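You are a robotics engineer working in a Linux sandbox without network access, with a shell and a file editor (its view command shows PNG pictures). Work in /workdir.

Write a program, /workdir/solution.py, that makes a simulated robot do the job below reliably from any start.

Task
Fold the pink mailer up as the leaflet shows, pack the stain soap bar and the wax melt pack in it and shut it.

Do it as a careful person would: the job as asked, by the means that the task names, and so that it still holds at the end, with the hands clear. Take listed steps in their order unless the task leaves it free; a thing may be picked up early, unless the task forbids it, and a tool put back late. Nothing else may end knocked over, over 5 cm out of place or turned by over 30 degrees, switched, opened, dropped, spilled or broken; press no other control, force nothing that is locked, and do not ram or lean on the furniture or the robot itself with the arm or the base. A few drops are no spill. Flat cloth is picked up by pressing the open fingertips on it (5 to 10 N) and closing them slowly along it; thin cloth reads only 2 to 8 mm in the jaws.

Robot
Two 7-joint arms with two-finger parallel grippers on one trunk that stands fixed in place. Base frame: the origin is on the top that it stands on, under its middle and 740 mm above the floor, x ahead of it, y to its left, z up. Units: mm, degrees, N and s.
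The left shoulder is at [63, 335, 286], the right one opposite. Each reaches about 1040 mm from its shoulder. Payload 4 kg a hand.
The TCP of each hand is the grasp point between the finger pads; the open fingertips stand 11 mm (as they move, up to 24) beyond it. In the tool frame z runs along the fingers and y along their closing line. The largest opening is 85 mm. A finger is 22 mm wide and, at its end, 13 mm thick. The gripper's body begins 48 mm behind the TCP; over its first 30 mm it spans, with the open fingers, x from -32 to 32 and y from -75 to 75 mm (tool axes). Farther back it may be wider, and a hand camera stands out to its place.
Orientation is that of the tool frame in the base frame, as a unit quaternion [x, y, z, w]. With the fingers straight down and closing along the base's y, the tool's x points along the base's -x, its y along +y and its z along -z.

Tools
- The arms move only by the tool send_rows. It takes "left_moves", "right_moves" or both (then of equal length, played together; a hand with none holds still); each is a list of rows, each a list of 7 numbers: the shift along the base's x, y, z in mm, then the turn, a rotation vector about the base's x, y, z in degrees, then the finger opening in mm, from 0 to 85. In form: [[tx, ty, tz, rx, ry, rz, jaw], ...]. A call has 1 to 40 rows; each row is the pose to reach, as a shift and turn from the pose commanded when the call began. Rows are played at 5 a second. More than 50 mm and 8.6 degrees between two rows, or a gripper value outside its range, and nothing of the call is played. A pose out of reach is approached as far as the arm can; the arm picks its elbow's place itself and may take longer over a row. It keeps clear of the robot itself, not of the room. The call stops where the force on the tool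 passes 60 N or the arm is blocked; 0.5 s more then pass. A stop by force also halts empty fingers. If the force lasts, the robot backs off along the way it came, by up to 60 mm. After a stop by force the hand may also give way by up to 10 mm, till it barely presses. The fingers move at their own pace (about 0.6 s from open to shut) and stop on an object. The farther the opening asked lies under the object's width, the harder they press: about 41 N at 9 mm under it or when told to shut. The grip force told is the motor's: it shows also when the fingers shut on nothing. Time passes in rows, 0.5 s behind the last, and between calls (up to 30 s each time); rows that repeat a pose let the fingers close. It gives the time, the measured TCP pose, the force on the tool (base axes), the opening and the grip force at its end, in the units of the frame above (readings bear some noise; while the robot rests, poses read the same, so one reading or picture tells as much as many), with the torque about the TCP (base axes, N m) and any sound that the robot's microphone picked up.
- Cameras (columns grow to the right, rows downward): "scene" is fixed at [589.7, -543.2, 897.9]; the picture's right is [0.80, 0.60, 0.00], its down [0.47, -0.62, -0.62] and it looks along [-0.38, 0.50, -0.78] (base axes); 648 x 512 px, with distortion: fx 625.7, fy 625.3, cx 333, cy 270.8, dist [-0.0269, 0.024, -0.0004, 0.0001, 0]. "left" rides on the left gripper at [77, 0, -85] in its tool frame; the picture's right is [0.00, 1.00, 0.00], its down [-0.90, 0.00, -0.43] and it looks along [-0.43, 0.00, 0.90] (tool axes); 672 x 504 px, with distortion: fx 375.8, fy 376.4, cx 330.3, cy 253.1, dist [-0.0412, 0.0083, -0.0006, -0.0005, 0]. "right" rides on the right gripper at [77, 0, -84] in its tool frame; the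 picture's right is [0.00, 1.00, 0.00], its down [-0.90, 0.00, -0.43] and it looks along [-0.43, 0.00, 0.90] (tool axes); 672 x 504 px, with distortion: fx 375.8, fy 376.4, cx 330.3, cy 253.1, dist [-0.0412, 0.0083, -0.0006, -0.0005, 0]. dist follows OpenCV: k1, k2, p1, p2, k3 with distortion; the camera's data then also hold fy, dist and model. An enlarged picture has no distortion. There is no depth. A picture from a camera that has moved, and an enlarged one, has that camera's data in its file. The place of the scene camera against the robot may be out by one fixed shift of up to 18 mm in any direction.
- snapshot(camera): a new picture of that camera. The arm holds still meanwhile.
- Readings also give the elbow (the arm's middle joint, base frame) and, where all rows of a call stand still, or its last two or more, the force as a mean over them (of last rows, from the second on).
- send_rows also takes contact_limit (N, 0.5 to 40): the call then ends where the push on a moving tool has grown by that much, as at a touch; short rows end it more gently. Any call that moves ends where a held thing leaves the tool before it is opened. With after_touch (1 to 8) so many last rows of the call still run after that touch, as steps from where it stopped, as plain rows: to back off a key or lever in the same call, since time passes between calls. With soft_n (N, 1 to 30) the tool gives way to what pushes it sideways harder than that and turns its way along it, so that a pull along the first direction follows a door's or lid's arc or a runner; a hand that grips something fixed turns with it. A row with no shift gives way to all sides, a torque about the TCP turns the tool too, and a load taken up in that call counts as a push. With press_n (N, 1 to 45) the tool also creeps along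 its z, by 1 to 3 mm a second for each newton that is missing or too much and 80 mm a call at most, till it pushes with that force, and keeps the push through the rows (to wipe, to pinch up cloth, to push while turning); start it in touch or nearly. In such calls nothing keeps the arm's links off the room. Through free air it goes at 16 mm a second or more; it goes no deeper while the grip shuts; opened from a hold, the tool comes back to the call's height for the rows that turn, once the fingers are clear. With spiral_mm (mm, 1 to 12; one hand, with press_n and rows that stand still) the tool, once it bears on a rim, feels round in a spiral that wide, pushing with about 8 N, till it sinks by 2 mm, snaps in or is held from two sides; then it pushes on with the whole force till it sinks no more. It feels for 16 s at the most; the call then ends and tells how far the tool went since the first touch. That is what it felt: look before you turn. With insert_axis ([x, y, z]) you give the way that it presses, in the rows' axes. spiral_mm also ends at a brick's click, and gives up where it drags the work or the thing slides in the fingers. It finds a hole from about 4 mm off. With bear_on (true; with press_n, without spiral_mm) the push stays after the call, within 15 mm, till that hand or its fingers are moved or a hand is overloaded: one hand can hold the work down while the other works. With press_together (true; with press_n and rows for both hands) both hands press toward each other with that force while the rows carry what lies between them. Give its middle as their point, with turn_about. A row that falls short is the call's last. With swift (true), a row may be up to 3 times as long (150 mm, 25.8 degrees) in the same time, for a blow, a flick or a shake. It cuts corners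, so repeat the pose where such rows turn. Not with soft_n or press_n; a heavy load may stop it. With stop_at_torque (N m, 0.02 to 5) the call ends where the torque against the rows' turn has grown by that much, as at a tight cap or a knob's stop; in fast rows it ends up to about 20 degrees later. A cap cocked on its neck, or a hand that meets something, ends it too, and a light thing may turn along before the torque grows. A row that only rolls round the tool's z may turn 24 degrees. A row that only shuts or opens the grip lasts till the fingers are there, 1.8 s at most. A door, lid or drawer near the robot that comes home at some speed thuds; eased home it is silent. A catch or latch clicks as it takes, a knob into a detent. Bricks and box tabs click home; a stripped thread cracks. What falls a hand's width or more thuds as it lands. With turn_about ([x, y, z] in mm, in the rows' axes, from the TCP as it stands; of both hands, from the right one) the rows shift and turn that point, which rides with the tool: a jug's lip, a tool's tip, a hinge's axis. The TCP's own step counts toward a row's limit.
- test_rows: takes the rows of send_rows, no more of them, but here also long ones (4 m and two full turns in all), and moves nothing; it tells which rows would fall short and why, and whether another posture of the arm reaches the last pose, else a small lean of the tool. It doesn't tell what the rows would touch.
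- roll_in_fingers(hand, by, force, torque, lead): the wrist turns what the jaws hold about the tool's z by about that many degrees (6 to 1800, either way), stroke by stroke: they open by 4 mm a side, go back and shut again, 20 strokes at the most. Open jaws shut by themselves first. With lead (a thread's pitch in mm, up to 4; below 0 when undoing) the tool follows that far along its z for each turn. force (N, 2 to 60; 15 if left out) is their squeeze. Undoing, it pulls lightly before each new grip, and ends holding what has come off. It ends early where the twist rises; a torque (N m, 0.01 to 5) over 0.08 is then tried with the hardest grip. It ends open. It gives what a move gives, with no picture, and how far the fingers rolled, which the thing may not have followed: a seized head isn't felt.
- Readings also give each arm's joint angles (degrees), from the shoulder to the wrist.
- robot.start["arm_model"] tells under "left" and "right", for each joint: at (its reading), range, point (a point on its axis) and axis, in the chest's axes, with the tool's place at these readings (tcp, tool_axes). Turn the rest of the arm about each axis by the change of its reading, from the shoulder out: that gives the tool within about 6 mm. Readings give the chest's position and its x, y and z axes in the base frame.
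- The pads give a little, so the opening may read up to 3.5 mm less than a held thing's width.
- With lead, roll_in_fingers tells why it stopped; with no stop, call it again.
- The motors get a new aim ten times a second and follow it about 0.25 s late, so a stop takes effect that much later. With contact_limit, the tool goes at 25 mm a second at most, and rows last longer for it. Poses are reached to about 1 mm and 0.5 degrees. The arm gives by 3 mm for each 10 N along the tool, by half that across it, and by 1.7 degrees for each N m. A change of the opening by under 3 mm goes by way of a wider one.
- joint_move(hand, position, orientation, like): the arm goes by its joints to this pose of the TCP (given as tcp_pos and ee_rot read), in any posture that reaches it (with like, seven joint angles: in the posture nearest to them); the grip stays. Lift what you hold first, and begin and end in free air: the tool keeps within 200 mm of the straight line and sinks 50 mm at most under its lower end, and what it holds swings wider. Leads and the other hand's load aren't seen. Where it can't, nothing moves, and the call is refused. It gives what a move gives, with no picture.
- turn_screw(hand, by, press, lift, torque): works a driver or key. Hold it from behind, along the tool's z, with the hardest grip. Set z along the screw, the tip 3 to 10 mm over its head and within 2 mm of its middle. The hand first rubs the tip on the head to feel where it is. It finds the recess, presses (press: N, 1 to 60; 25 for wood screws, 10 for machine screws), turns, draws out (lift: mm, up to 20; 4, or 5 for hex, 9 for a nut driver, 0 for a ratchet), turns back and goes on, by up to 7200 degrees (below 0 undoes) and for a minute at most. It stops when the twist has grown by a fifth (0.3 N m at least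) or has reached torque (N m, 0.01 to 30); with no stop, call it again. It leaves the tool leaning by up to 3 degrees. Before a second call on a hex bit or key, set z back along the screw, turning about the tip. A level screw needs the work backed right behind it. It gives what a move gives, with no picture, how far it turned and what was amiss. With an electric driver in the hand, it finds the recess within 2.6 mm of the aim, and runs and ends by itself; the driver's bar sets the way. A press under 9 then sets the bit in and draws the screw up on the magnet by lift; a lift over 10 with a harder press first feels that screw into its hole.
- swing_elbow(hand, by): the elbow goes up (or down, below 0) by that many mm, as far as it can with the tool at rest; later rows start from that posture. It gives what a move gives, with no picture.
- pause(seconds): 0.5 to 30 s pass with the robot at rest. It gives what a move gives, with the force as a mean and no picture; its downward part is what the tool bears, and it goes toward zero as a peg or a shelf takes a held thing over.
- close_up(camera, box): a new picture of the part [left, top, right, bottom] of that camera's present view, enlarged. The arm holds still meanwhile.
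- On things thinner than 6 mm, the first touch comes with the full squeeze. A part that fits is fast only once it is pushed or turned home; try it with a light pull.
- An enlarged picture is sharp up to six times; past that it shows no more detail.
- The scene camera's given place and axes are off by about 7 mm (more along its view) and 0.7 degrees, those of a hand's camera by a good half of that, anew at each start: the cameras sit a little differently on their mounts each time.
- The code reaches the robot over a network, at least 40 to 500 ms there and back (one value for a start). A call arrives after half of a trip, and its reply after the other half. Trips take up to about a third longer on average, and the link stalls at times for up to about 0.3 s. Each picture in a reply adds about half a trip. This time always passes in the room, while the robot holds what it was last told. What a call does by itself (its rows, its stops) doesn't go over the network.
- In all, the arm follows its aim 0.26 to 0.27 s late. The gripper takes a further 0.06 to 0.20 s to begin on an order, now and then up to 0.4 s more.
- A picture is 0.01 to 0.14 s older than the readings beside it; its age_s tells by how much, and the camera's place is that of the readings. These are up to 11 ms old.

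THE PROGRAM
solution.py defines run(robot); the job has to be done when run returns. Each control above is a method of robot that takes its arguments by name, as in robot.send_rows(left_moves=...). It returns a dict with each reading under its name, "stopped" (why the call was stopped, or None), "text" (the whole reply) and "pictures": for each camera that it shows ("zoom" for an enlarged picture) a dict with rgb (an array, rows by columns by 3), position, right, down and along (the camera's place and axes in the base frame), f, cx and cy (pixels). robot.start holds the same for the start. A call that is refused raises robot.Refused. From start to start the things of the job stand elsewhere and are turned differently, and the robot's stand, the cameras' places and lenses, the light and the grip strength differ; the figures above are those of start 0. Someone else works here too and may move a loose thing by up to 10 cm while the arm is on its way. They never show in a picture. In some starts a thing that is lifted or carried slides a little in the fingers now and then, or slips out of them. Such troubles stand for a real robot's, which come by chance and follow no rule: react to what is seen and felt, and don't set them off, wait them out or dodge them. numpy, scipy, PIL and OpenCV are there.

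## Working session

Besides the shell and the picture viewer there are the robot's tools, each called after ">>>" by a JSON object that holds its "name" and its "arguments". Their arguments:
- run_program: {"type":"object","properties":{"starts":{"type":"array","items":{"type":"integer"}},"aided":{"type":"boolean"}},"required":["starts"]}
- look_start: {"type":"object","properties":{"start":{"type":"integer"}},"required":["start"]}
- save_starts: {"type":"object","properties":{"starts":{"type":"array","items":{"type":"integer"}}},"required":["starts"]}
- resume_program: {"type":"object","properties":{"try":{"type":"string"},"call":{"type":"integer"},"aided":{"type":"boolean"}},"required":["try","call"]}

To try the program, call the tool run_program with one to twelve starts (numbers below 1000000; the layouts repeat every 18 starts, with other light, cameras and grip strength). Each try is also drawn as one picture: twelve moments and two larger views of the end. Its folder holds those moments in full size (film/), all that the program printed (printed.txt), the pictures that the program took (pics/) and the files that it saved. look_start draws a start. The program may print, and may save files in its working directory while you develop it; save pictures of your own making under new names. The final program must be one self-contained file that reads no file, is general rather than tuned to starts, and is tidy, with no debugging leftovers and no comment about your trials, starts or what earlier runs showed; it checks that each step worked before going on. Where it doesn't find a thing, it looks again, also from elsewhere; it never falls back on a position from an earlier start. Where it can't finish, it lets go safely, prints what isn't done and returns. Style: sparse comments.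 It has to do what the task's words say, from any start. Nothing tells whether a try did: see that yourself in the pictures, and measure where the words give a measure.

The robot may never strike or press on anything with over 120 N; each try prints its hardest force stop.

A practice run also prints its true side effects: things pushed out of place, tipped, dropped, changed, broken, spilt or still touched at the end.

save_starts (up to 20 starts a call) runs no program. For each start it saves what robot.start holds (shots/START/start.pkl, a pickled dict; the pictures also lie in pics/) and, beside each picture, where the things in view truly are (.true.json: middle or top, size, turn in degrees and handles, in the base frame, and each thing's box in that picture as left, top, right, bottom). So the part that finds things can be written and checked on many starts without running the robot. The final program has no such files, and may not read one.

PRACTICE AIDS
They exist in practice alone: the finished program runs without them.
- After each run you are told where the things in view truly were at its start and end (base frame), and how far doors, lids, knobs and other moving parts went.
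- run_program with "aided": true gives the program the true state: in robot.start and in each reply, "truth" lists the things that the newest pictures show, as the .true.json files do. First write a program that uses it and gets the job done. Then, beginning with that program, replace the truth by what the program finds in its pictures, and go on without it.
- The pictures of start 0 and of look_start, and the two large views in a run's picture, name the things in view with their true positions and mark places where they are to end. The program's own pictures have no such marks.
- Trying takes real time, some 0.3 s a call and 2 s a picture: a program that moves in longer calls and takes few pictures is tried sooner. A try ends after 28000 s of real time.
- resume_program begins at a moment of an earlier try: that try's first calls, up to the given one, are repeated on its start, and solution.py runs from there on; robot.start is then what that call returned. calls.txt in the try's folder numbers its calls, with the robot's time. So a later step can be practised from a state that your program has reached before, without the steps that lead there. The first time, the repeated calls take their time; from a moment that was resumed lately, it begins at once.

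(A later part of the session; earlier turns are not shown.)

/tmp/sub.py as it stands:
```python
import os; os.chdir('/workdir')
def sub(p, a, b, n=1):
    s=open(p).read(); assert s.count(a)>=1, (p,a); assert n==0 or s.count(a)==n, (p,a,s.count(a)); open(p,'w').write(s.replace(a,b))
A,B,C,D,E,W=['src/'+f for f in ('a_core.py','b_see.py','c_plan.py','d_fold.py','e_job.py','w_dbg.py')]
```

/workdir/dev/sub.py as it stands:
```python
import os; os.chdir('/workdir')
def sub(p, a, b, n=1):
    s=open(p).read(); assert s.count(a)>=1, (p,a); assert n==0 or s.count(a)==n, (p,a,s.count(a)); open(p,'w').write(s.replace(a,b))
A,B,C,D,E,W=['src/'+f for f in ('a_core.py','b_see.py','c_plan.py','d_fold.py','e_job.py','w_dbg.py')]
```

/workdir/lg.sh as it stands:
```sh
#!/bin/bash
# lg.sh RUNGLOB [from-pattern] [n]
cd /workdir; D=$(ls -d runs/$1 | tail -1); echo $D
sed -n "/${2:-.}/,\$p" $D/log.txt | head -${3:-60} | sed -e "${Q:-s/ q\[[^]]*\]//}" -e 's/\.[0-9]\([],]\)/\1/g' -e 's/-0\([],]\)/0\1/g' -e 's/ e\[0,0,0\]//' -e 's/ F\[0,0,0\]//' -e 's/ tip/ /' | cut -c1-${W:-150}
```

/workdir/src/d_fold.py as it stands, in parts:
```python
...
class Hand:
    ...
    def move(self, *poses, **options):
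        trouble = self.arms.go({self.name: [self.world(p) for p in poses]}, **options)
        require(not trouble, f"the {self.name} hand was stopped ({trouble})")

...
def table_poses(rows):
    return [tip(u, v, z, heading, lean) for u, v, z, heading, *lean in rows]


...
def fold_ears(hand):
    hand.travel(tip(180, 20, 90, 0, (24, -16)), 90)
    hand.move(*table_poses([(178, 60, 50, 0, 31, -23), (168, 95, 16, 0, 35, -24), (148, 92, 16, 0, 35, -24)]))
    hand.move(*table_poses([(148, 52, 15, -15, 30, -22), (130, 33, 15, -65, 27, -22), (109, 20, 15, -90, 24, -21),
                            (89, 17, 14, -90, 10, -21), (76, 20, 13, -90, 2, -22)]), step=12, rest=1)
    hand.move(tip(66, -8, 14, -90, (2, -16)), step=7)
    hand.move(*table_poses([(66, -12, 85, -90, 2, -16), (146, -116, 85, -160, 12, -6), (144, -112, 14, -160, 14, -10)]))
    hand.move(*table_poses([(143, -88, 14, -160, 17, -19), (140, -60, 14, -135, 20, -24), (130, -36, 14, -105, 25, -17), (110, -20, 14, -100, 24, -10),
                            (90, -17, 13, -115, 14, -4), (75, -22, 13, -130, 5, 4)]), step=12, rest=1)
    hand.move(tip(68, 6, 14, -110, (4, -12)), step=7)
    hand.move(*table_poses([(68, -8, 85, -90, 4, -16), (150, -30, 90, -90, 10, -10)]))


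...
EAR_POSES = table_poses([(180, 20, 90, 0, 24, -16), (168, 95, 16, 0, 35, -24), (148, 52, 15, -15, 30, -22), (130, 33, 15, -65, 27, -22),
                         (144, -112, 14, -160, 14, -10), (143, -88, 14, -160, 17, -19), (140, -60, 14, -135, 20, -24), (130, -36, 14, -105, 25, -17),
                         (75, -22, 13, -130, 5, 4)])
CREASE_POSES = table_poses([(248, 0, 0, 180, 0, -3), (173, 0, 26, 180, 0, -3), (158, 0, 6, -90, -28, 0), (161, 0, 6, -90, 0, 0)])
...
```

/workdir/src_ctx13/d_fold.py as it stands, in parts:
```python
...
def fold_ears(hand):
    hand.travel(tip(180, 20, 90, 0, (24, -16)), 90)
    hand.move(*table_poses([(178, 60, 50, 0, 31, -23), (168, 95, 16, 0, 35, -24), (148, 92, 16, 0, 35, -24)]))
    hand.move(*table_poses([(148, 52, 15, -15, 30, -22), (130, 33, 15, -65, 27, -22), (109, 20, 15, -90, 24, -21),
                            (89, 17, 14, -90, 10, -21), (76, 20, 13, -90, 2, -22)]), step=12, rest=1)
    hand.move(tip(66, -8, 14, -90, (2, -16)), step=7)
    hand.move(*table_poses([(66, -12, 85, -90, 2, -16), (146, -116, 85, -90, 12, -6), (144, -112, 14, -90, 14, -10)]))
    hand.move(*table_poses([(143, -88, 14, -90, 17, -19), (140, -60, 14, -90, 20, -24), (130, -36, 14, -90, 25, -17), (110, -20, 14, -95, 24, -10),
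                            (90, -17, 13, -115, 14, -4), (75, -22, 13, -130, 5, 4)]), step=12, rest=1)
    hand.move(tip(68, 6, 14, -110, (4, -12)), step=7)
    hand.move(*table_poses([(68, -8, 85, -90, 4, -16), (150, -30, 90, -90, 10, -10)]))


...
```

```bash
cd /workdir && cat > /tmp/p5.py <<'EOF'
exec(open('/workdir/dev/sub.py').read())
sub(D,'''(146, -116, 85, -160, 12, -6), (144, -112, 14, -160, 14, -10)]))
    hand.move(*table_poses([(143, -88, 14, -160, 17, -19), (140, -60, 14, -135, 20, -24), (130, -36, 14, -105, 25, -17), (110, -20, 14, -100, 24, -10),
''','''(146, -116, 85, -90, 12, -6), (144, -112, 14, -90, 14, -10)]))
    hand.move(*table_poses([(143, -88, 14, -90, 17, -19), (140, -60, 14, -90, 20, -24), (130, -36, 14, -90, 25, -17), (110, -20, 14, -95, 24, -10),
''')
sub(D,'''(144, -112, 14, -160, 14, -10), (143, -88, 14, -160, 17, -19), (140, -60, 14, -135, 20, -24), (130, -36, 14, -105, 25, -17),
                         (75, -22, 13, -130, 5, 4)])''','''(144, -112, 14, -90, 14, -10), (143, -88, 14, -90, 17, -19), (140, -60, 14, -90, 20, -24), (75, -22, 13, -130, 5, 4)])''')
EOF
python3 /tmp/p5.py; grep PLAN runs/085_*/log.txt | sed -e "s/[]'[]//g" -e 's/\.0,/,/g' -e 's/runs.085_//' -e 's/.log.txt:PLAN//'| cut -c1-200; Q="s/XX//" W=170 ./lg.sh 085_start12 "raise_back" 36 | grep -v "route"
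```

```text
start0 cpu 58 72 {tilt: (374, 109, 99, 6), walls: (300, 0, 90, 0), ears: (300, 0, 90, 0), sides: (300, 0, 90, 0), shut: (284, 12, 91, 21)}
start1 cpu 43 72 {tilt: (312, 175, 111, 10), walls: (302, 203, 78, 6), ears: (302, 203, 78, 34), sides: (302, 203, 78, 29), shut: (282, 89, 91, 34)}
start10 cpu 55 71 {tilt: (374, 109, 99, 6), walls: (300, 0, 90, 0), ears: (300, 0, 90, 0), sides: (300, 0, 90, 0), shut: (284, 12, 91, 21)}
start12 cpu 55 71 {tilt: (308, 141, 104, 45), walls: (293, 0, 90, 0), ears: (293, 0, 90, 0), sides: (293, 0, 90, 0), shut: (284, 11, 91, 22)}
start3 cpu 58 72 {tilt: (374, 109, 99, 6), walls: (300, 0, 90, 0), ears: (300, 0, 90, 0), sides: (300, 0, 90, 0), shut: (284, 12, 91, 21)}
start5 cpu 55 73 {tilt: (374, 109, 99, 6), walls: (300, 0, 90, 0), ears: (300, 0, 90, 0), sides: (300, 0, 90, 0), shut: (284, 12, 91, 21)}
start6 cpu 43 106 {tilt: (488, -433, 100, 69), walls: (341, -329, 150, 0), ears: (327, -356, 125, 1), sides: (346, -306, 147, 1), shut: (292, -269, 89, 2365)}
start7 cpu 44 98 {tilt: (323, -222, 56, 1), walls: (318, -230, 93, 0), ears: (309, -251, 93, 0), sides: (309, -252, 101, 0), shut: (273, -205, 102, 1051)}
start9 cpu 45 72 {tilt: (374, 109, 99, 6), walls: (300, 0, 90, 0), ears: (300, 0, 90, 0), sides: (300, 0, 90, 0), shut: (284, 12, 91, 21)}
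runs/085_start12
###### raise_back [] 130
#131 t253 r [-118,-229,150] F[0,-1,0] w0.2 q[1,12,7,121,-2,47,-10] 
#132 t257 l [30,-72,15] e[0,0,-1] w70.5 q[72,49,8,85,-9,46,46] 
#133 t260 l [30,-59,13] e[-1,0,3] F[0,0,6] w2.7 q[73,48,8,87,-9,46,46] F=89
  == #136 pink [191,-179,73] q0.96 s0.8 err[1,-1] 0.3 tilt0 F=87/89
#137 t265 l [30,-59,11] e[0,0,1] F[0,0,5] w2.7 q[32,32,8,128,-13,20,64] F=92
  == #140 pink [300,141,105] q0.95 s0.8 err[1,6] 1.3 tilt3 
#141 t269 r [-271,2,100] w0.2 q[17,19,-18,126,10,24,30] 
   elbow r t270 [31, 18, -1, 127, -5, 24, 45] 
#143 t274 r [-57,102,38] w0.2 q[103,35,33,134,39,-8,68] 
#144 t274 r [-57,100,15] w0.2 q[103,40,35,135,35,-13,71] 
#145 t276 r [-57,101,6] e[0,0,8] F[-3,1,21] w0.2 q[104,42,36,136,34,-16,71] F=90
#146 t277 r [-57,101,6] e[0,0,8] F[-3,2,22] w0.2 q[104,42,36,136,34,-16,71] 
#147 t278 r [-57,101,6] e[2,-1,0] F[-1,-2,21] w0.2 q[104,42,36,136,33,-17,71] 
#148 t282 l [20,21,128] e[2,1,5] F[6,3,17] w3.1 q[56,6,12,134,-2,40,34] F=-1 B=92
#149 t283 r [-68,-12,19] e[-2,0,-9] w0.2 q[103,39,34,135,35,-12,71] 
#150 t285 r [-124,-33,39] w0.2 q[103,32,34,145,14,-15,94] 
#151 t287 r [-124,-35,144] e[0,-2,-1] w0.2 q[119,10,48,138,20,14,94] 
   elbow r t290 [81, 8, 4, 137, 43, 19, 69] 
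#153 t292 r [-173,-76,151] F[0,0,1] w0.2 q[45,13,-16,120,5,48,119] 
#154 t298 l [29,-59,10] F[0,0,5] w3.1 q[28,33,2,128,-4,20,55] F=90 B=8 L=-3
  == #157 pink [307,140,104] q0.99 s0.7 err[-2,1] -0.2 tilt0 B=7/8
###### raise_back [] 157
#158 t301 r [-56,97,39] e[1,0,0] F[1,0,0] w0.2 q[101,34,32,133,38,-6,68] 
#159 t302 r [-56,96,16] e[0,0,1] w0.2 q[103,40,34,134,36,-11,68] 
#160 t304 r [-57,96,6] e[0,0,8] F[-3,1,21] w0.2 q[103,42,36,135,35,-14,68] B=-0 L=0
#161 t305 r [-57,96,6] e[0,0,8] F[-3,2,21] w0.2 q[103,42,36,135,35,-14,68] 
#162 t306 r [-57,96,6] e[2,-2,0] F[0,0,20] w0.2 q[104,42,36,135,34,-16,69] 
#163 t309 l [20,20,128] e[1,-1,5] F[2,1,15] w2.8 q[44,7,0,134,1,39,31] F=-0 B=91 lo=2
#164 t311 r [-66,-15,19] e[-2,0,-9] w0.2 q[103,39,35,134,36,-11,69] 
#165 t312 r [-124,-35,39] w0.2 q[108,34,43,145,35,-16,73] 
```

```bash
cd /workdir && Q="s/XX//" W=170 ./lg.sh 085_start6 "first_side" 90 | grep -v "route" | awk 'NR<=14 || NR>=50' | head -48
```

```text
runs/085_start6
###### first_side ['left'] 275
#276 t655 r [-167,-2,86] e[6,3,-20] w0.3 q[-18,33,12,103,-6,55,66] 
#277 t659 r [-37,-72,16] w70.9 q[-12,34,-9,127,15,20,114] F=63
#278 t662 r [-37,-59,11] e[-1,0,1] F[0,0,3] w3.1 q[-13,33,-9,129,16,19,115] F=90
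  == #281 pink [314,-369,484] q0.80 s0.5 err[1,0] -0.0 tilt0 F=88/90
#282 t667 r [-37,-59,11] e[-1,0,0] F[0,0,2] w3.1 q[0,35,-12,124,19,23,120] B=66
  == #285 pink [346,-306,507] q0.97 s0.5 err[2,0] 0.1 tilt0 
#286 t671 l [164,-43,120] e[0,-1,0] w0.1 q[97,42,52,95,-50,59,-61] 
   elbow l t674 [66, 34, 1, 93, -13, 44, -90] 
#288 t676 l [185,1,16] e[0,1,0] w0.1 q[85,45,12,96,-14,30,-123] 
#289 t678 l [185,1,3] e[0,1,9] F[4,-5,18] w0.1 q[84,46,12,96,-14,29,-122] 
#290 t680 l [185,1,3] e[0,1,9] F[8,-8,32] w0.1 q[85,46,12,96,-14,29,-122] 
#291 t682 l [185,1,3] e[-6,5,0] F[2,-1,36] w0.1 q[85,46,12,98,-15,26,-122] 
#335 t779 r [-108,-2,58] e[-1,-1,5] F[-1,1,10] w40.4 q[7,37,24,106,-23,51,-3] ro=35 lfe=64 lbe=67 rbe=72 rfe=70 lo=3
  == #338 pink [360,-315,507] q0.93 s0.5 err[-1,0] 0.1 tilt3 F=80 B=82
#339 t784 l [97,2,69] F[1,0,1] w3.3 q[58,58,-30,58,26,70,-141] ri=-16 rt=17 lfe=61 ro=90 lbe=63 rbe=90 rfe=90 lo=0
#340 t786 l [96,2,69] F[0,-1,0] w25.2 q[58,58,-30,58,26,70,-141] ri=-2 rt=35 ro=78 rbe=88 rfe=87
#341 t789 l [103,2,100] e[-117,0,-31] w35.2 q[48,66,-65,57,56,84,-155] ri=8 rt=43 rbe=83 ro=57 rfe=83
    ['left hand out of reach, approached as far as the arm can: row 3 (row 3: the arm would meet the other arm; short by 22.0 mm and 0.0 degrees)']
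LETGO 341 the left hand was stopped (out of reach) ['first_side', 'free_side', 'move', 'require']
#342 t791 l [103,2,103] w55.3 q[48,66,-65,57,56,84,-155] rbe=82 rfe=81 ro=50
#343 t792 l [103,2,103] e[0,0,-40] w55.3 q[48,66,-65,57,56,84,-155] 
    ['left hand out of reach, approached as far as the arm can: row 1 (row 1: the arm would meet the other arm; short by 14.0 mm and 0.0 degrees)']
#344 t794 r [-110,-3,63] e[-1,-1,2] F[-1,0,3] w61.2 q[6,36,24,106,-23,51,-2] lfe=59 lbe=61 rbe=73 rfe=70
#345 t796 r [-115,-2,102] F[0,0,-1] w60.9 q[7,33,25,103,-20,58,-5] 
  == #348 pink [359,-312,507] q0.94 s0.4 err[0,0] -0.1 tilt0 F=70 B=73 ro=52/49
###### first_side ['left'] 348
#349 t800 l [104,2,122] w55.3 q[49,65,-65,56,55,86,-154] rbe=69 rfe=64 ro=42
#350 t803 l [217,2,136] e[1,2,1] w55.3 q[68,32,-25,102,43,40,-176] F=69 B=73
   elbow l t805 [85, 29, 1, 102, 21, 34, -158] 
#352 t806 l [216,0,135] w55.3 q[85,29,1,102,22,34,-158] 
#353 t807 r [-115,-2,102] w60.9 q[7,33,25,103,-20,58,-5] 
   elbow r t810 [-10, 32, 1, 102, -6, 55, -19] 
#355 t811 r [-105,-20,95] w84.6 q[-7,33,1,103,-6,53,-22] 
#356 t812 r [-105,0,83] e[-1,0,0] F[0,0,-1] w84.6 q[-9,34,1,105,-6,50,-19] 
#357 t817 r [-107,-1,58] e[-2,0,4] F[-1,0,9] w39.5 q[-9,35,1,106,-6,48,-19] F=84 B=86
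#358 t820 l [214,-3,59] e[0,-1,0] w55.3 q[115,42,34,120,-46,-4,-103] lo=2 ro=18
#359 t824 l [127,-4,71] e[-1,0,0] w55.3 q[98,46,32,103,-41,6,-98] ri=20 rt=61 lfe=53 rfe=58 ro=27 lbe=69 F=75 lo=-0 B=76
#360 t828 l [146,-2,18] F[0,0,1] w33.3 q[82,62,31,60,-29,66,-110] rt=57 ri=19 ro=19 F=72
#361 t832 l [160,-3,17] F[0,0,1] w3.4 q[83,60,31,63,-29,64,-109] ri=6 rt=71 ro=14 B=72
#362 t834 l [161,-4,8] e[0,0,1] F[0,0,1] w3.4 q[83,61,30,63,-30,63,-109] rt=79 ro=6
#363 t836 l [162,-3,3] e[0,0,1] F[0,0,2] w3.4 q[83,61,30,64,-30,62,-109] rt=84 ro=1
#364 t837 l [172,-2,8] F[1,0,0] w26.1 q[82,61,30,63,-30,63,-109] ri=10 rt=57 ro=5
#365 t839 l [171,-3,86] e[0,0,1] w26.1 q[82,56,31,59,-27,72,-111] rt=48 ro=16
  == #368 pink [423,-357,506] q0.80 s0.6 err[0,-1] 0.1 tilt0 rfe=41/58 rbe=98/69 ro=84/16 rt=125/48 ri=103/10
#369 t843 l [171,-3,95] w26.1 q[82,55,32,58,-27,73,-111] 
   elbow l t846 [70, 53, 2, 57, -1, 70, -125] 
```

```bash
cd /workdir; cat src/d_fold.py
```

```text
# ---------------------------------------------------------------- folding

LID_HINGE = np.array([0, 60, 63.5])
FLAP_HINGE = LID_HINGE + 115 * UP
LOOKOUT = tip(190, -25, 120, -90, (8, -10))
STRIP_HOLD = tip(182, 0, 3, -90, (8, -6))
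FLOOR_HOLD = tip(45, -2, 3, -90, (12, -8))
INNER_HOLD = tip(40, 5, 3, -90, (2, -22))
BACK_HOLD = tip(55, 95, 3, 100, (12, 22))
BACK_CLEAR = tip(110, 120, 40, 100, (12, 22))
WALL_HOLD = tip(95, 0, 68, -90, (6, -25))
CORNER_HOLD = tip(95, -35, 68, -90, (8, -30))


class Hand:
    """One hand at the mailer. Its poses are in the mailer's frame, with u counted toward the hand's own side."""

    def __init__(self, name, planner):
        self.name, self.side, self.planner, self.arms, self.mailer = name, SIGN[name], planner, planner.arms, planner.mailer
        self.other, self.hold, self.strain = None, None, np.zeros(3)

    def world(self, pose):
        return reachable(self.name, self.mailer.frame.place(pose, self.side))

    @property
    def aim(self):
        return self.mailer.frame.seen_from(self.arms.aim[self.name], self.side)

    @property
    def pose(self):
        return self.mailer.frame.seen_from(self.arms.pose(self.name), self.side)

    @property
    def force(self):
        return self.arms.force(self.name) @ self.mailer.frame.axes * [self.side, 1, 1]

    def move(self, *poses, **options):
        trouble = self.arms.go({self.name: [self.world(p) for p in poses]}, **options)
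        require(not trouble, f"the {self.name} hand was stopped ({trouble})")

    def travel(self, pose, height, **options):
        self.planner.travel(self.name, self.world(pose), height, **options)

    def grip(self, jaw):
        self.move(opened(self.aim, jaw), rest=1)

    def pinches(self):
        return 1.5 < self.pose[2] < 7

    def carries(self):
        return 43 < self.pose[2] < 57

    def bear(self, pose, force, height=100, pull=(0, 0)):
        """Comes down on the card at this pose and keeps pressing, and pulling along it by that many newtons."""
        press = dict(rest=2, press_n=force, bear_on=True, insert_axis=[0, 0, -1])
        if self.hold is pose:
            return
        if self.hold:
            self.lift()
        self.travel(raised(pose, 12), height)
        self.hold = pose
        self.move(raised(pose, -force / 4), step=7, rest=1)
        require(self.force[2] > 5, f"the {self.name} hand missed what it was to hold down")
        self.move(self.aim, **press)
        missing = np.array(pull) + self.force[:2]
        if norm(missing) > 3:
            p, R, jaw = self.aim
            self.strain = np.array([*np.clip(0.75 * missing, -8, 8), 0])
            self.move((p + self.strain, R, jaw), step=3, **press)

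    def lift(self, by=30):
        """Ends a hold and takes the hand's aim from where it then rests."""
        p, R, jaw = self.aim
        slack, self.strain, self.hold = (p - self.strain, R, jaw), np.zeros(3), None
        self.move(slack, raised(slack, 12), raised(slack, 14 + by), step=20, rest=1)
        self.arms.aim[self.name] = opened(self.arms.pose(self.name), jaw)


def table_poses(rows):
    return [tip(u, v, z, heading, lean) for u, v, z, heading, *lean in rows]


def lift_edge(hand, at, length, height, pushes):
    """Lifts a flat flap by pushing on its edge. at(d, z) puts the finger's face d out from its crease."""
    def arc(*steps):
        return [at((length - overlap * share) * cos(a), (length - overlap * share) * sin(a)) for a, share in steps]

    outward = at(1, 0)[0] - at(0, 0)[0]
    for wanted in pushes:
        hand.travel(raised(at(length + 9, 0), 14), height)
        hand.move(at(length + 9, -3), at(length - 6, -3), step=6, rest=2)
        give, push = (hand.pose[0] - hand.aim[0]) @ outward, hand.force @ outward
        require(push > 2.5 and give < 14, "the finger did not meet the edge of the card")
        length += give - 6
        overlap = np.clip(wanted * give / push, 4, 17)
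        hand.move(at(length - 0.7 * overlap, -3), *arc((0, 0.7), (3, 0.75), (8, 0.88), (14, 1), (22, 1)), step=6, rest=1)
        if hand.force @ outward > 2.5:
            break
        height = 30
    else:
        raise Failed("the finger slid off the edge of the card")
    hand.move(*arc((32, 0.95), (44, 0.8), (56, 0.55)), step=14)
    hand.move(at(length - 10, length), at(length + 6, length))


def push_over(hand, at, length, past):
    """Gets under a lifted flap and bends it past upright."""
    hand.travel(at(length + 6, 2), length)
    stroke = ((length - 8, 2), (length - 14, 10), (38, 24), (28, 34), (18, 31), (4, 28), (-past, 26))
    hand.move(*[at(d, z) for d, z in stroke], step=10, rest=1)
    hand.move(at(47, 40), at(47, 90))


def pinch_wall(hand, at, height, alone=False):
    """Shuts the fingers on a half raised wall so that it comes upright. at(d, z, jaw) puts them d out from its crease."""
    hand.travel(at(14, 12, 70), height, alone=alone)
    hand.move(*[at(jaw / 5, 6 + jaw / 12, jaw) for jaw in (58, 46, 34, 22, 12, 6, 0)], rest=2)
    require(hand.pinches(), "a raised wall was not caught")


def front_edge(u, heading):
    return lambda d, z: tip(u, -59 - d, z, heading, shift=(0, 11))


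def front_pinch(heading):
    return lambda d, z, jaw: tip(30, -59 - d, z + 4, heading, jaw=jaw)


def tilted(grip, a):
    """The grip on the front wall when the floor is swung up by this angle about the back crease."""
    r = np.interp(a, [80, 93], [118, 113])
    pose = swung(grip, np.array([0, -59, 1.5]), [-np.interp(a, [95, 150], [0, 32]), 0, 0])
    return pose[0] + [0, 118 - r * cos(a), r * sin(a)], *pose[1:]


def tilt_floor(hand):
    """Creases the back wall: the other hand pins it while the floor is swung up by the pinched front wall."""
    def card(a):
        centres, radii = hand.mailer.balls(hand.mailer.per_panel({"front": 90, "back": a}, 0 * hand.mailer.state))
        return hand.mailer.frame.world(swung((centres, np.eye(3), 0), np.array([0, 59, 1.5]), [-a, 0, 0])[0]), radii

    grip = hand.aim
    hand.other.bear(BACK_HOLD, 22, 60)
    hand.move(*[tilted(grip, a) for a in (*range(8, 81, 8), 87, 93)])
    hand.other.lift(8)
    hand.other.move(BACK_CLEAR)
    swept = joined(*[joined(card(a), arm_balls(hand.name, hand.world(tilted(grip, a)))) for a in range(0, 141, 20)])
    hand.planner.make_way(hand.other.name, swept, card(93), 60)
    hand.move(*[tilted(grip, a) for a in (*range(100, 141, 5), 133, 126, 118, 110, 102, 94, 86, *range(78, 0, -8), 0)])


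def overbend_back(hand):
    """Pushes the standing lid forward and the back wall far over, so that it rests upright."""
    def at(u, v, z, lean=0):
        return tip(u, v, z, -90, (0, lean))

    angle = min(hand.mailer["back"], 90)
    edge = 59 + 234 * cos(angle), 234 * sin(angle)
    hand.travel(at(65, edge[0] + 30, edge[1] + 25), 270)
    hand.move(at(65, edge[0] + 30, edge[1] - 22))
    hand.move(*[at(a, 70 + 234 * cos(b), 234 * sin(b) - 28) for a, b in np.linspace((65, angle), (40, 92), 5)],
              at(20, -15, 180, 18), at(20, -15, 110, 20), step=15)
    hand.move(at(20, 12, 45, 20), step=15)
    hand.move(at(20, 16, 31, 20), step=8, rest=1)
    hand.move(at(20, 12, 45, 20), at(20, -15, 110, 20), at(20, 0, 180, 18), at(20, 70, 200, 10), at(40, 100, 225), at(40, 100, 260))


def overbend_front(hand):
    at = front_edge(-20, -90)
    hand.travel(at(60, 20), 280)
    hand.move(at(48, 22), at(29, 38), at(3, 46), *[at(50 * cos(a), 3 + 50 * sin(a)) for a in (105, 120, 135, 150, 160)], step=12, rest=1)
    hand.move(*[at(50 * cos(a), 3 + 50 * sin(a)) for a in (135, 110, 85)], at(16, 90))


def fold_ears(hand):
    hand.travel(tip(180, 20, 90, 0, (24, -16)), 90)
    hand.move(*table_poses([(178, 60, 50, 0, 31, -23), (168, 95, 16, 0, 35, -24), (148, 92, 16, 0, 35, -24)]))
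    hand.move(*table_poses([(148, 52, 15, -15, 30, -22), (130, 33, 15, -65, 27, -22), (109, 20, 15, -90, 24, -21),
                            (89, 17, 14, -90, 10, -21), (76, 20, 13, -90, 2, -22)]), step=12, rest=1)
    hand.move(tip(66, -8, 14, -90, (2, -16)), step=7)
    hand.move(*table_poses([(66, -12, 85, -90, 2, -16), (146, -116, 85, -90, 12, -6), (144, -112, 14, -90, 14, -10)]))
    hand.move(*table_poses([(143, -88, 14, -90, 17, -19), (140, -60, 14, -90, 20, -24), (130, -36, 14, -90, 25, -17), (110, -20, 14, -95, 24, -10),
                            (90, -17, 13, -115, 14, -4), (75, -22, 13, -130, 5, 4)]), step=12, rest=1)
    hand.move(tip(68, 6, 14, -110, (4, -12)), step=7)
    hand.move(*table_poses([(68, -8, 85, -90, 4, -16), (150, -30, 90, -90, 10, -10)]))


def flatten_ears(hand):
    """Presses both ears against their walls, so that they rest square."""
    sweep = ((146, 25), (108, 25), (85, 22), (68, 26), (56, 35), (52, 44.5))
    hand.travel(tip(146, 25, 32, -90, (8, -24)), 100)
    for way, lean in ((1, -24), (-1, 0)):
        path = [tip(u, way * v, 32, -90, (8, lean)) for u, v in sweep]
        hand.move(*path, step=10, rest=1)
        hand.move(*path[-2::-1], step=16)
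    hand.move(tip(170, -20, 90))


def clamp_walls(hand):
    """Presses on both ears and draws them together, which holds the front and the back wall upright."""
    def at(z, jaw, v=0):
        return tip(105, v, z, 0, (10, 0), jaw)

    hand.travel(at(95, 85, -20), 95)
    hand.move(at(84, 85))
    hand.move(at(72, 85), *[at(z, jaw) for z, jaw in zip(np.linspace(69, 53, 9), range(80, 35, -5))], step=5, rest=1)


def side_arc(radius, rise, angles, lean=0, jaw=0):
    return [tip(98 + radius * cos(a), 0, rise + radius * sin(a), lean=(lean, 0), jaw=jaw) for a in angles]


def crease_side(hand):
    """Breaks the three creases of a side one by one; it ends half raised in the fingers."""
    def at(d, z):
        return tip(168 + d, 0, z, 180, (0, -3), shift=(-11, 0))

    if hand.mailer[hand.name + " inner"] < 12:
        lift_edge(hand, at, 60, 100, (13, 16))
    push_over(hand, at, 60, 6)
    pinch_wall(hand, lambda d, z, jaw: tip(168 + d, 0, z, jaw=jaw), 80)
    hand.move(*side_arc(70, 6, (10, 20, 30, 45, 60, 75, 90)), *side_arc(74, 2, [72], 18), step=10)
    hand.grip(10)
    hand.move(*side_arc(60.5, 2, [72], 18, 10), step=5)
    hand.grip(0)
    hand.move(*side_arc(61, 2, [60], 10), *side_arc(62, 2, (45, 30, 20, 10, 4)), step=8)
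    hand.move(tip(159.5, 0, 6, lean=(-14, 0)), tip(157.5, 0, 6, lean=(-28, 0)), step=3, rest=2)
    hand.move(tip(161, 0, 6, lean=(-14, 0)), tip(162, 0, 7), step=5)
    require(hand.pinches(), "a side slid out of the fingers")
    hand.move(*side_arc(64, 2, (12, 20, 35, 48, 56)), step=8)


def free_side(hand):
    hand.move(*side_arc(66, 3, (68, 80, 90)), step=8)
    hand.move(tip(98, 0, 70, jaw=25), rest=1)
    hand.move(tip(104, 0, 100, jaw=35), tip(110, 0, 145, jaw=35), tip(215, 0, 135, -90, (20, -5), 55))


def roll_side(hand):
    """Rolls a creased side over the ears between the open fingers and draws its tabs into their slots."""
    def outer_finger(u, z, jaw, lean=0):
        return tip(u, 0, z, -90, (lean, -lean / 4), jaw, (jaw / 2, 0))

    hand.move(outer_finger(240, 120, 55, 20), outer_finger(235, 44, 55, 35))
    hand.move(*[outer_finger(u, z, 55, 35) for u, z in ((170, 42), (137, 42), (124, 49), (111, 54), (101, 55))], step=12)
    hand.move(*[outer_finger(100.5, *row) for row in ((55, 50, 20), (55, 48, 10), (52, 46), (42, 42), (30, 37), (20, 35), (17, 33))], step=6)
    hand.move(tip(88, 0, 17, jaw=24), tip(91, 0, 17, jaw=12), tip(94, 0, 17), step=2, rest=3)
    for z in (7, 2):
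        if "click" not in hand.arms.heard and hand.force[2] < 34:
            hand.move(tip(94, 0, z), step=3, rest=2)
    hand.move(tip(94, 0, 8, jaw=26), rest=1)
    hand.move(tip(94, 0, 85, jaw=26))


def wing_grip(wing, jaw=0, back=0):
    pose = tip(122, 60, 141 + back, 0, (15, 0))
    return opened(swung(swung(pose, np.array([87.5, 60, 0]), [0, 0, -wing]), LID_HINGE, [4, 0, 0]), jaw)


def fold_wing(hand):
    hand.travel(wing_grip(0, 50, 35), 200)
    hand.move(wing_grip(0, 50))
    hand.grip(0)
    require(hand.pinches(), "a wing of the lid was not caught")
    hand.move(*map(wing_grip, range(8, 105, 8)), rest=1)
    hand.move(*map(wing_grip, range(96, 63, -8)))
    hand.grip(24)
    hand.move(wing_grip(64, 24, 45))


def flap_grip(lid, flap, jaw=0, back=0):
    pose = tip(45, 60, 208 + back, 0, (15, 0))
    return opened(swung(swung(pose, FLAP_HINGE, [flap, 0, 0]), LID_HINGE, [lid, 0, 0]), jaw)


def fold_flap(hand):
    hand.travel(flap_grip(4, 0, 70, 45), 250)
    hand.move(flap_grip(4, 0, 70))
    hand.grip(0)
    require(hand.pinches(), "the tuck flap was not caught")
    hand.move(*[flap_grip(4 - 29 * t, 95 * t) for t in np.linspace(0, 1, 10)[1:]], rest=1)
    hand.move(*[flap_grip(-25 + 52 * t, 95 - 48 * t) for t in np.linspace(0, 1, 7)[1:]], rest=1)
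    hand.grip(30)
    hand.move(flap_grip(22, 44, 30, 45))
    hand.travel(tip(190, 0, 200, -125, (30, -8)), 200)


def corner_hold(lid, u, along, back=0):
    """Open fingers across the crease between lid and wing."""
    return swung(tip(u, 56 + back, 63.5 + along, -125, (40, 0), 50), LID_HINGE, [lid, 0, 0])


def ridge_hold(lid, flap, back=0):
    """Open fingers across the crease between lid and tuck flap."""
    half, reach = 90 - flap / 2, 42 - (flap - 56) * 0.177
    jaw, depth = 2 * (reach * sin(half) + 1.5 * cos(half)), reach * cos(half) - 1.5 * sin(half) + 1
    pose = tip(12 + back * 0.4, 60, 179.5 - depth + back, 0, (22, 0), jaw)
    return swung(swung(pose, FLAP_HINGE, [-half, 0, 0]), LID_HINGE, [lid, 0, 0])


def together(hands, poses, **options):
    trouble = hands[0].arms.go({hand.name: [hand.world(p) for p in poses] for hand in hands}, **options)
    require(not trouble, f"the hands were stopped ({trouble})")


def tuck_wings(hands):
    """Both hands press the wings in and tip the lid till the wings are between the side walls."""
    for hand in hands:
        hand.travel(corner_hold(12, 170, 90, 15), 140)
    together(hands, [corner_hold(12, 115, 86, 16)])
    together(hands, [corner_hold(11, 92, 86, 8), corner_hold(11, 72, 85, 2)]
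             + [corner_hold(lid, 71, 87 - lid / 10) for lid in (16, 22, 28, 34, 39, 44, 49, 54)] + [corner_hold(54, 86, 80)], step=8)


def tuck_flap(hand):
    """This hand curls the flap in behind the front wall; the other backs the box up and then presses the lid down."""
    def on_lid(v, z):
        return tip(58, v, z, 90, (10, 5))

    def behind(u, v, z):
        return tip(u, v, z, 90, (0, 8), 85)

    other = hand.other
    hand.move(corner_hold(54, 100, 82, 22), corner_hold(54, 140, 86, 50))
    hand.travel(ridge_hold(50, 56, 35), 200)
    hand.move(ridge_hold(50, 56), step=8)
    other.move(corner_hold(54, 100, 82, 22), corner_hold(54, 160, 86, 60))
    other.travel(behind(40, 85, 110), 150)
    other.move(behind(22, 85, 46), behind(20, 73, 44))
    for angles in ((62, 70, 78, 86), (94, 102, 110, 118)):
        hand.move(*[ridge_hold(50, flap) for flap in angles], rest=2)
    hand.move(*[ridge_hold(lid, 118) for lid in (52, 55, 58, 61, 64, 66)], rest=1)
    other.move(behind(22, 80, 105), on_lid(50, 112), on_lid(10, 112), rest=1)
    other.move(on_lid(10, 90), step=6)
    hand.move(opened(ridge_hold(66, 118, 10), 45), opened(ridge_hold(66, 118, 55), 45))
    other.move(on_lid(6, 75), on_lid(5, 60), step=4, rest=2)
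    other.lift(60)


def in_slot(side, z, lean, jaw=0):
    """Fingers that hold a pack over one half of the floor, the knuckles leaning clear of the side wall."""
    return opened(tip(31 * side, 2, z, -90, (-7 * side, -lean), 50), jaw)


# The stages of each step: whether its leading hand works, the poses that stretch that arm most, and where the other hand is meanwhile.
EAR_POSES = table_poses([(180, 20, 90, 0, 24, -16), (168, 95, 16, 0, 35, -24), (148, 52, 15, -15, 30, -22), (130, 33, 15, -65, 27, -22),
                         (144, -112, 14, -90, 14, -10), (143, -88, 14, -90, 17, -19), (140, -60, 14, -90, 20, -24), (75, -22, 13, -130, 5, 4)])
CREASE_POSES = table_poses([(248, 0, 0, 180, 0, -3), (173, 0, 26, 180, 0, -3), (158, 0, 6, -90, -28, 0), (161, 0, 6, -90, 0, 0)])
ROLL_POSES = table_poses([(215, 0, 135, -90, 20, -5), (212, 0, 60, -90, 35, -9), (140, 0, 60, -90, 35, -9), (77, 0, 70, -90, 35, -9), (94, 0, 7, -90, 0, 0)])
WING_POSES = [LOOKOUT, in_slot(1, 14, 18), wing_grip(0, 50, 35), wing_grip(0), wing_grip(104), corner_hold(12, 170, 90, 15),
              corner_hold(11, 72, 85), corner_hold(54, 71, 80), corner_hold(54, 160, 86, 60)]
STAGES = {
    "back": [(True, [tilted(front_pinch(180)(0, 6, 0), a) for a in (0, 48, 93)], BACK_HOLD),
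             (True, [tilted(front_pinch(180)(0, 6, 0), a) for a in (93, 116, 140)], tip(260, 120, 150, 100)), (False, [BACK_CLEAR], tip(30, 53, 126, 180))],
    "walls": [(True, table_poses([(20, 16, 31, -90, 0, 20), (65, 223, 170, -90, 0, 0), (65, 223, 246, -90, 0, 0), (20, -15, 180, -90, 0, 18),
                                  (-20, -130, 20, -90, 0, 0)]), STRIP_HOLD)],
    "ears": [(leading, [*EAR_POSES, LOOKOUT], STRIP_HOLD) for leading in (True, False)],
    "sides": [(True, CREASE_POSES, FLOOR_HOLD), (True, ROLL_POSES, tip(105, 0, 55, 0, (10, 0))),
              (False, CREASE_POSES, INNER_HOLD), (False, [*ROLL_POSES, tip(52, 45, 32, -90, (8, -24))], WALL_HOLD)],
    "wings": [(leading, WING_POSES, CORNER_HOLD) for leading in (True, False)],
    "flap": [(True, [flap_grip(4, 0, 70, 45), flap_grip(4, 0), flap_grip(-25, 95), flap_grip(27, 47), flap_grip(22, 44, 30, 45)], CORNER_HOLD)],
    "tuck": [(True, [ridge_hold(50, 56, 35), ridge_hold(50, 118)], tip(20, 73, 44, 90, (0, 8), 85)),
             (True, [ridge_hold(66, 118), ridge_hold(66, 118, 55)], tip(58, 10, 90, 90, (10, 5))),
             (False, [tip(40, 85, 126, 90, (0, 8), 85)], ridge_hold(50, 56))]}

# The places that the mailer is brought to: the steps done there, its shapes there, and the points that must be over the table.
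TRAY = {"front": 86, "back": 86, "ear": 90, "outer": 90, "top": 92, "inner": 88}
STATIONS = {"tilt": (["back"], [{"front": 90}, {"front": 90, "back": 55}], [(60, 20), (-60, 20)]),
            "walls": (["walls"], [{"front": 90, "back": 55}, {"front": 55, "back": 90}], [(200, -10), (-200, -10)]),
            "ears": (["ears"], [{"front": 75, "back": 72}], [(200, -10), (-200, -10)]),
            "sides": (["sides"], [{"front": 75, "back": 72}], [(230, -10), (-230, -10)]),
            "shut": (["wings", "flap", "tuck"], [TRAY], [(95, -10), (-95, -10)])}
```

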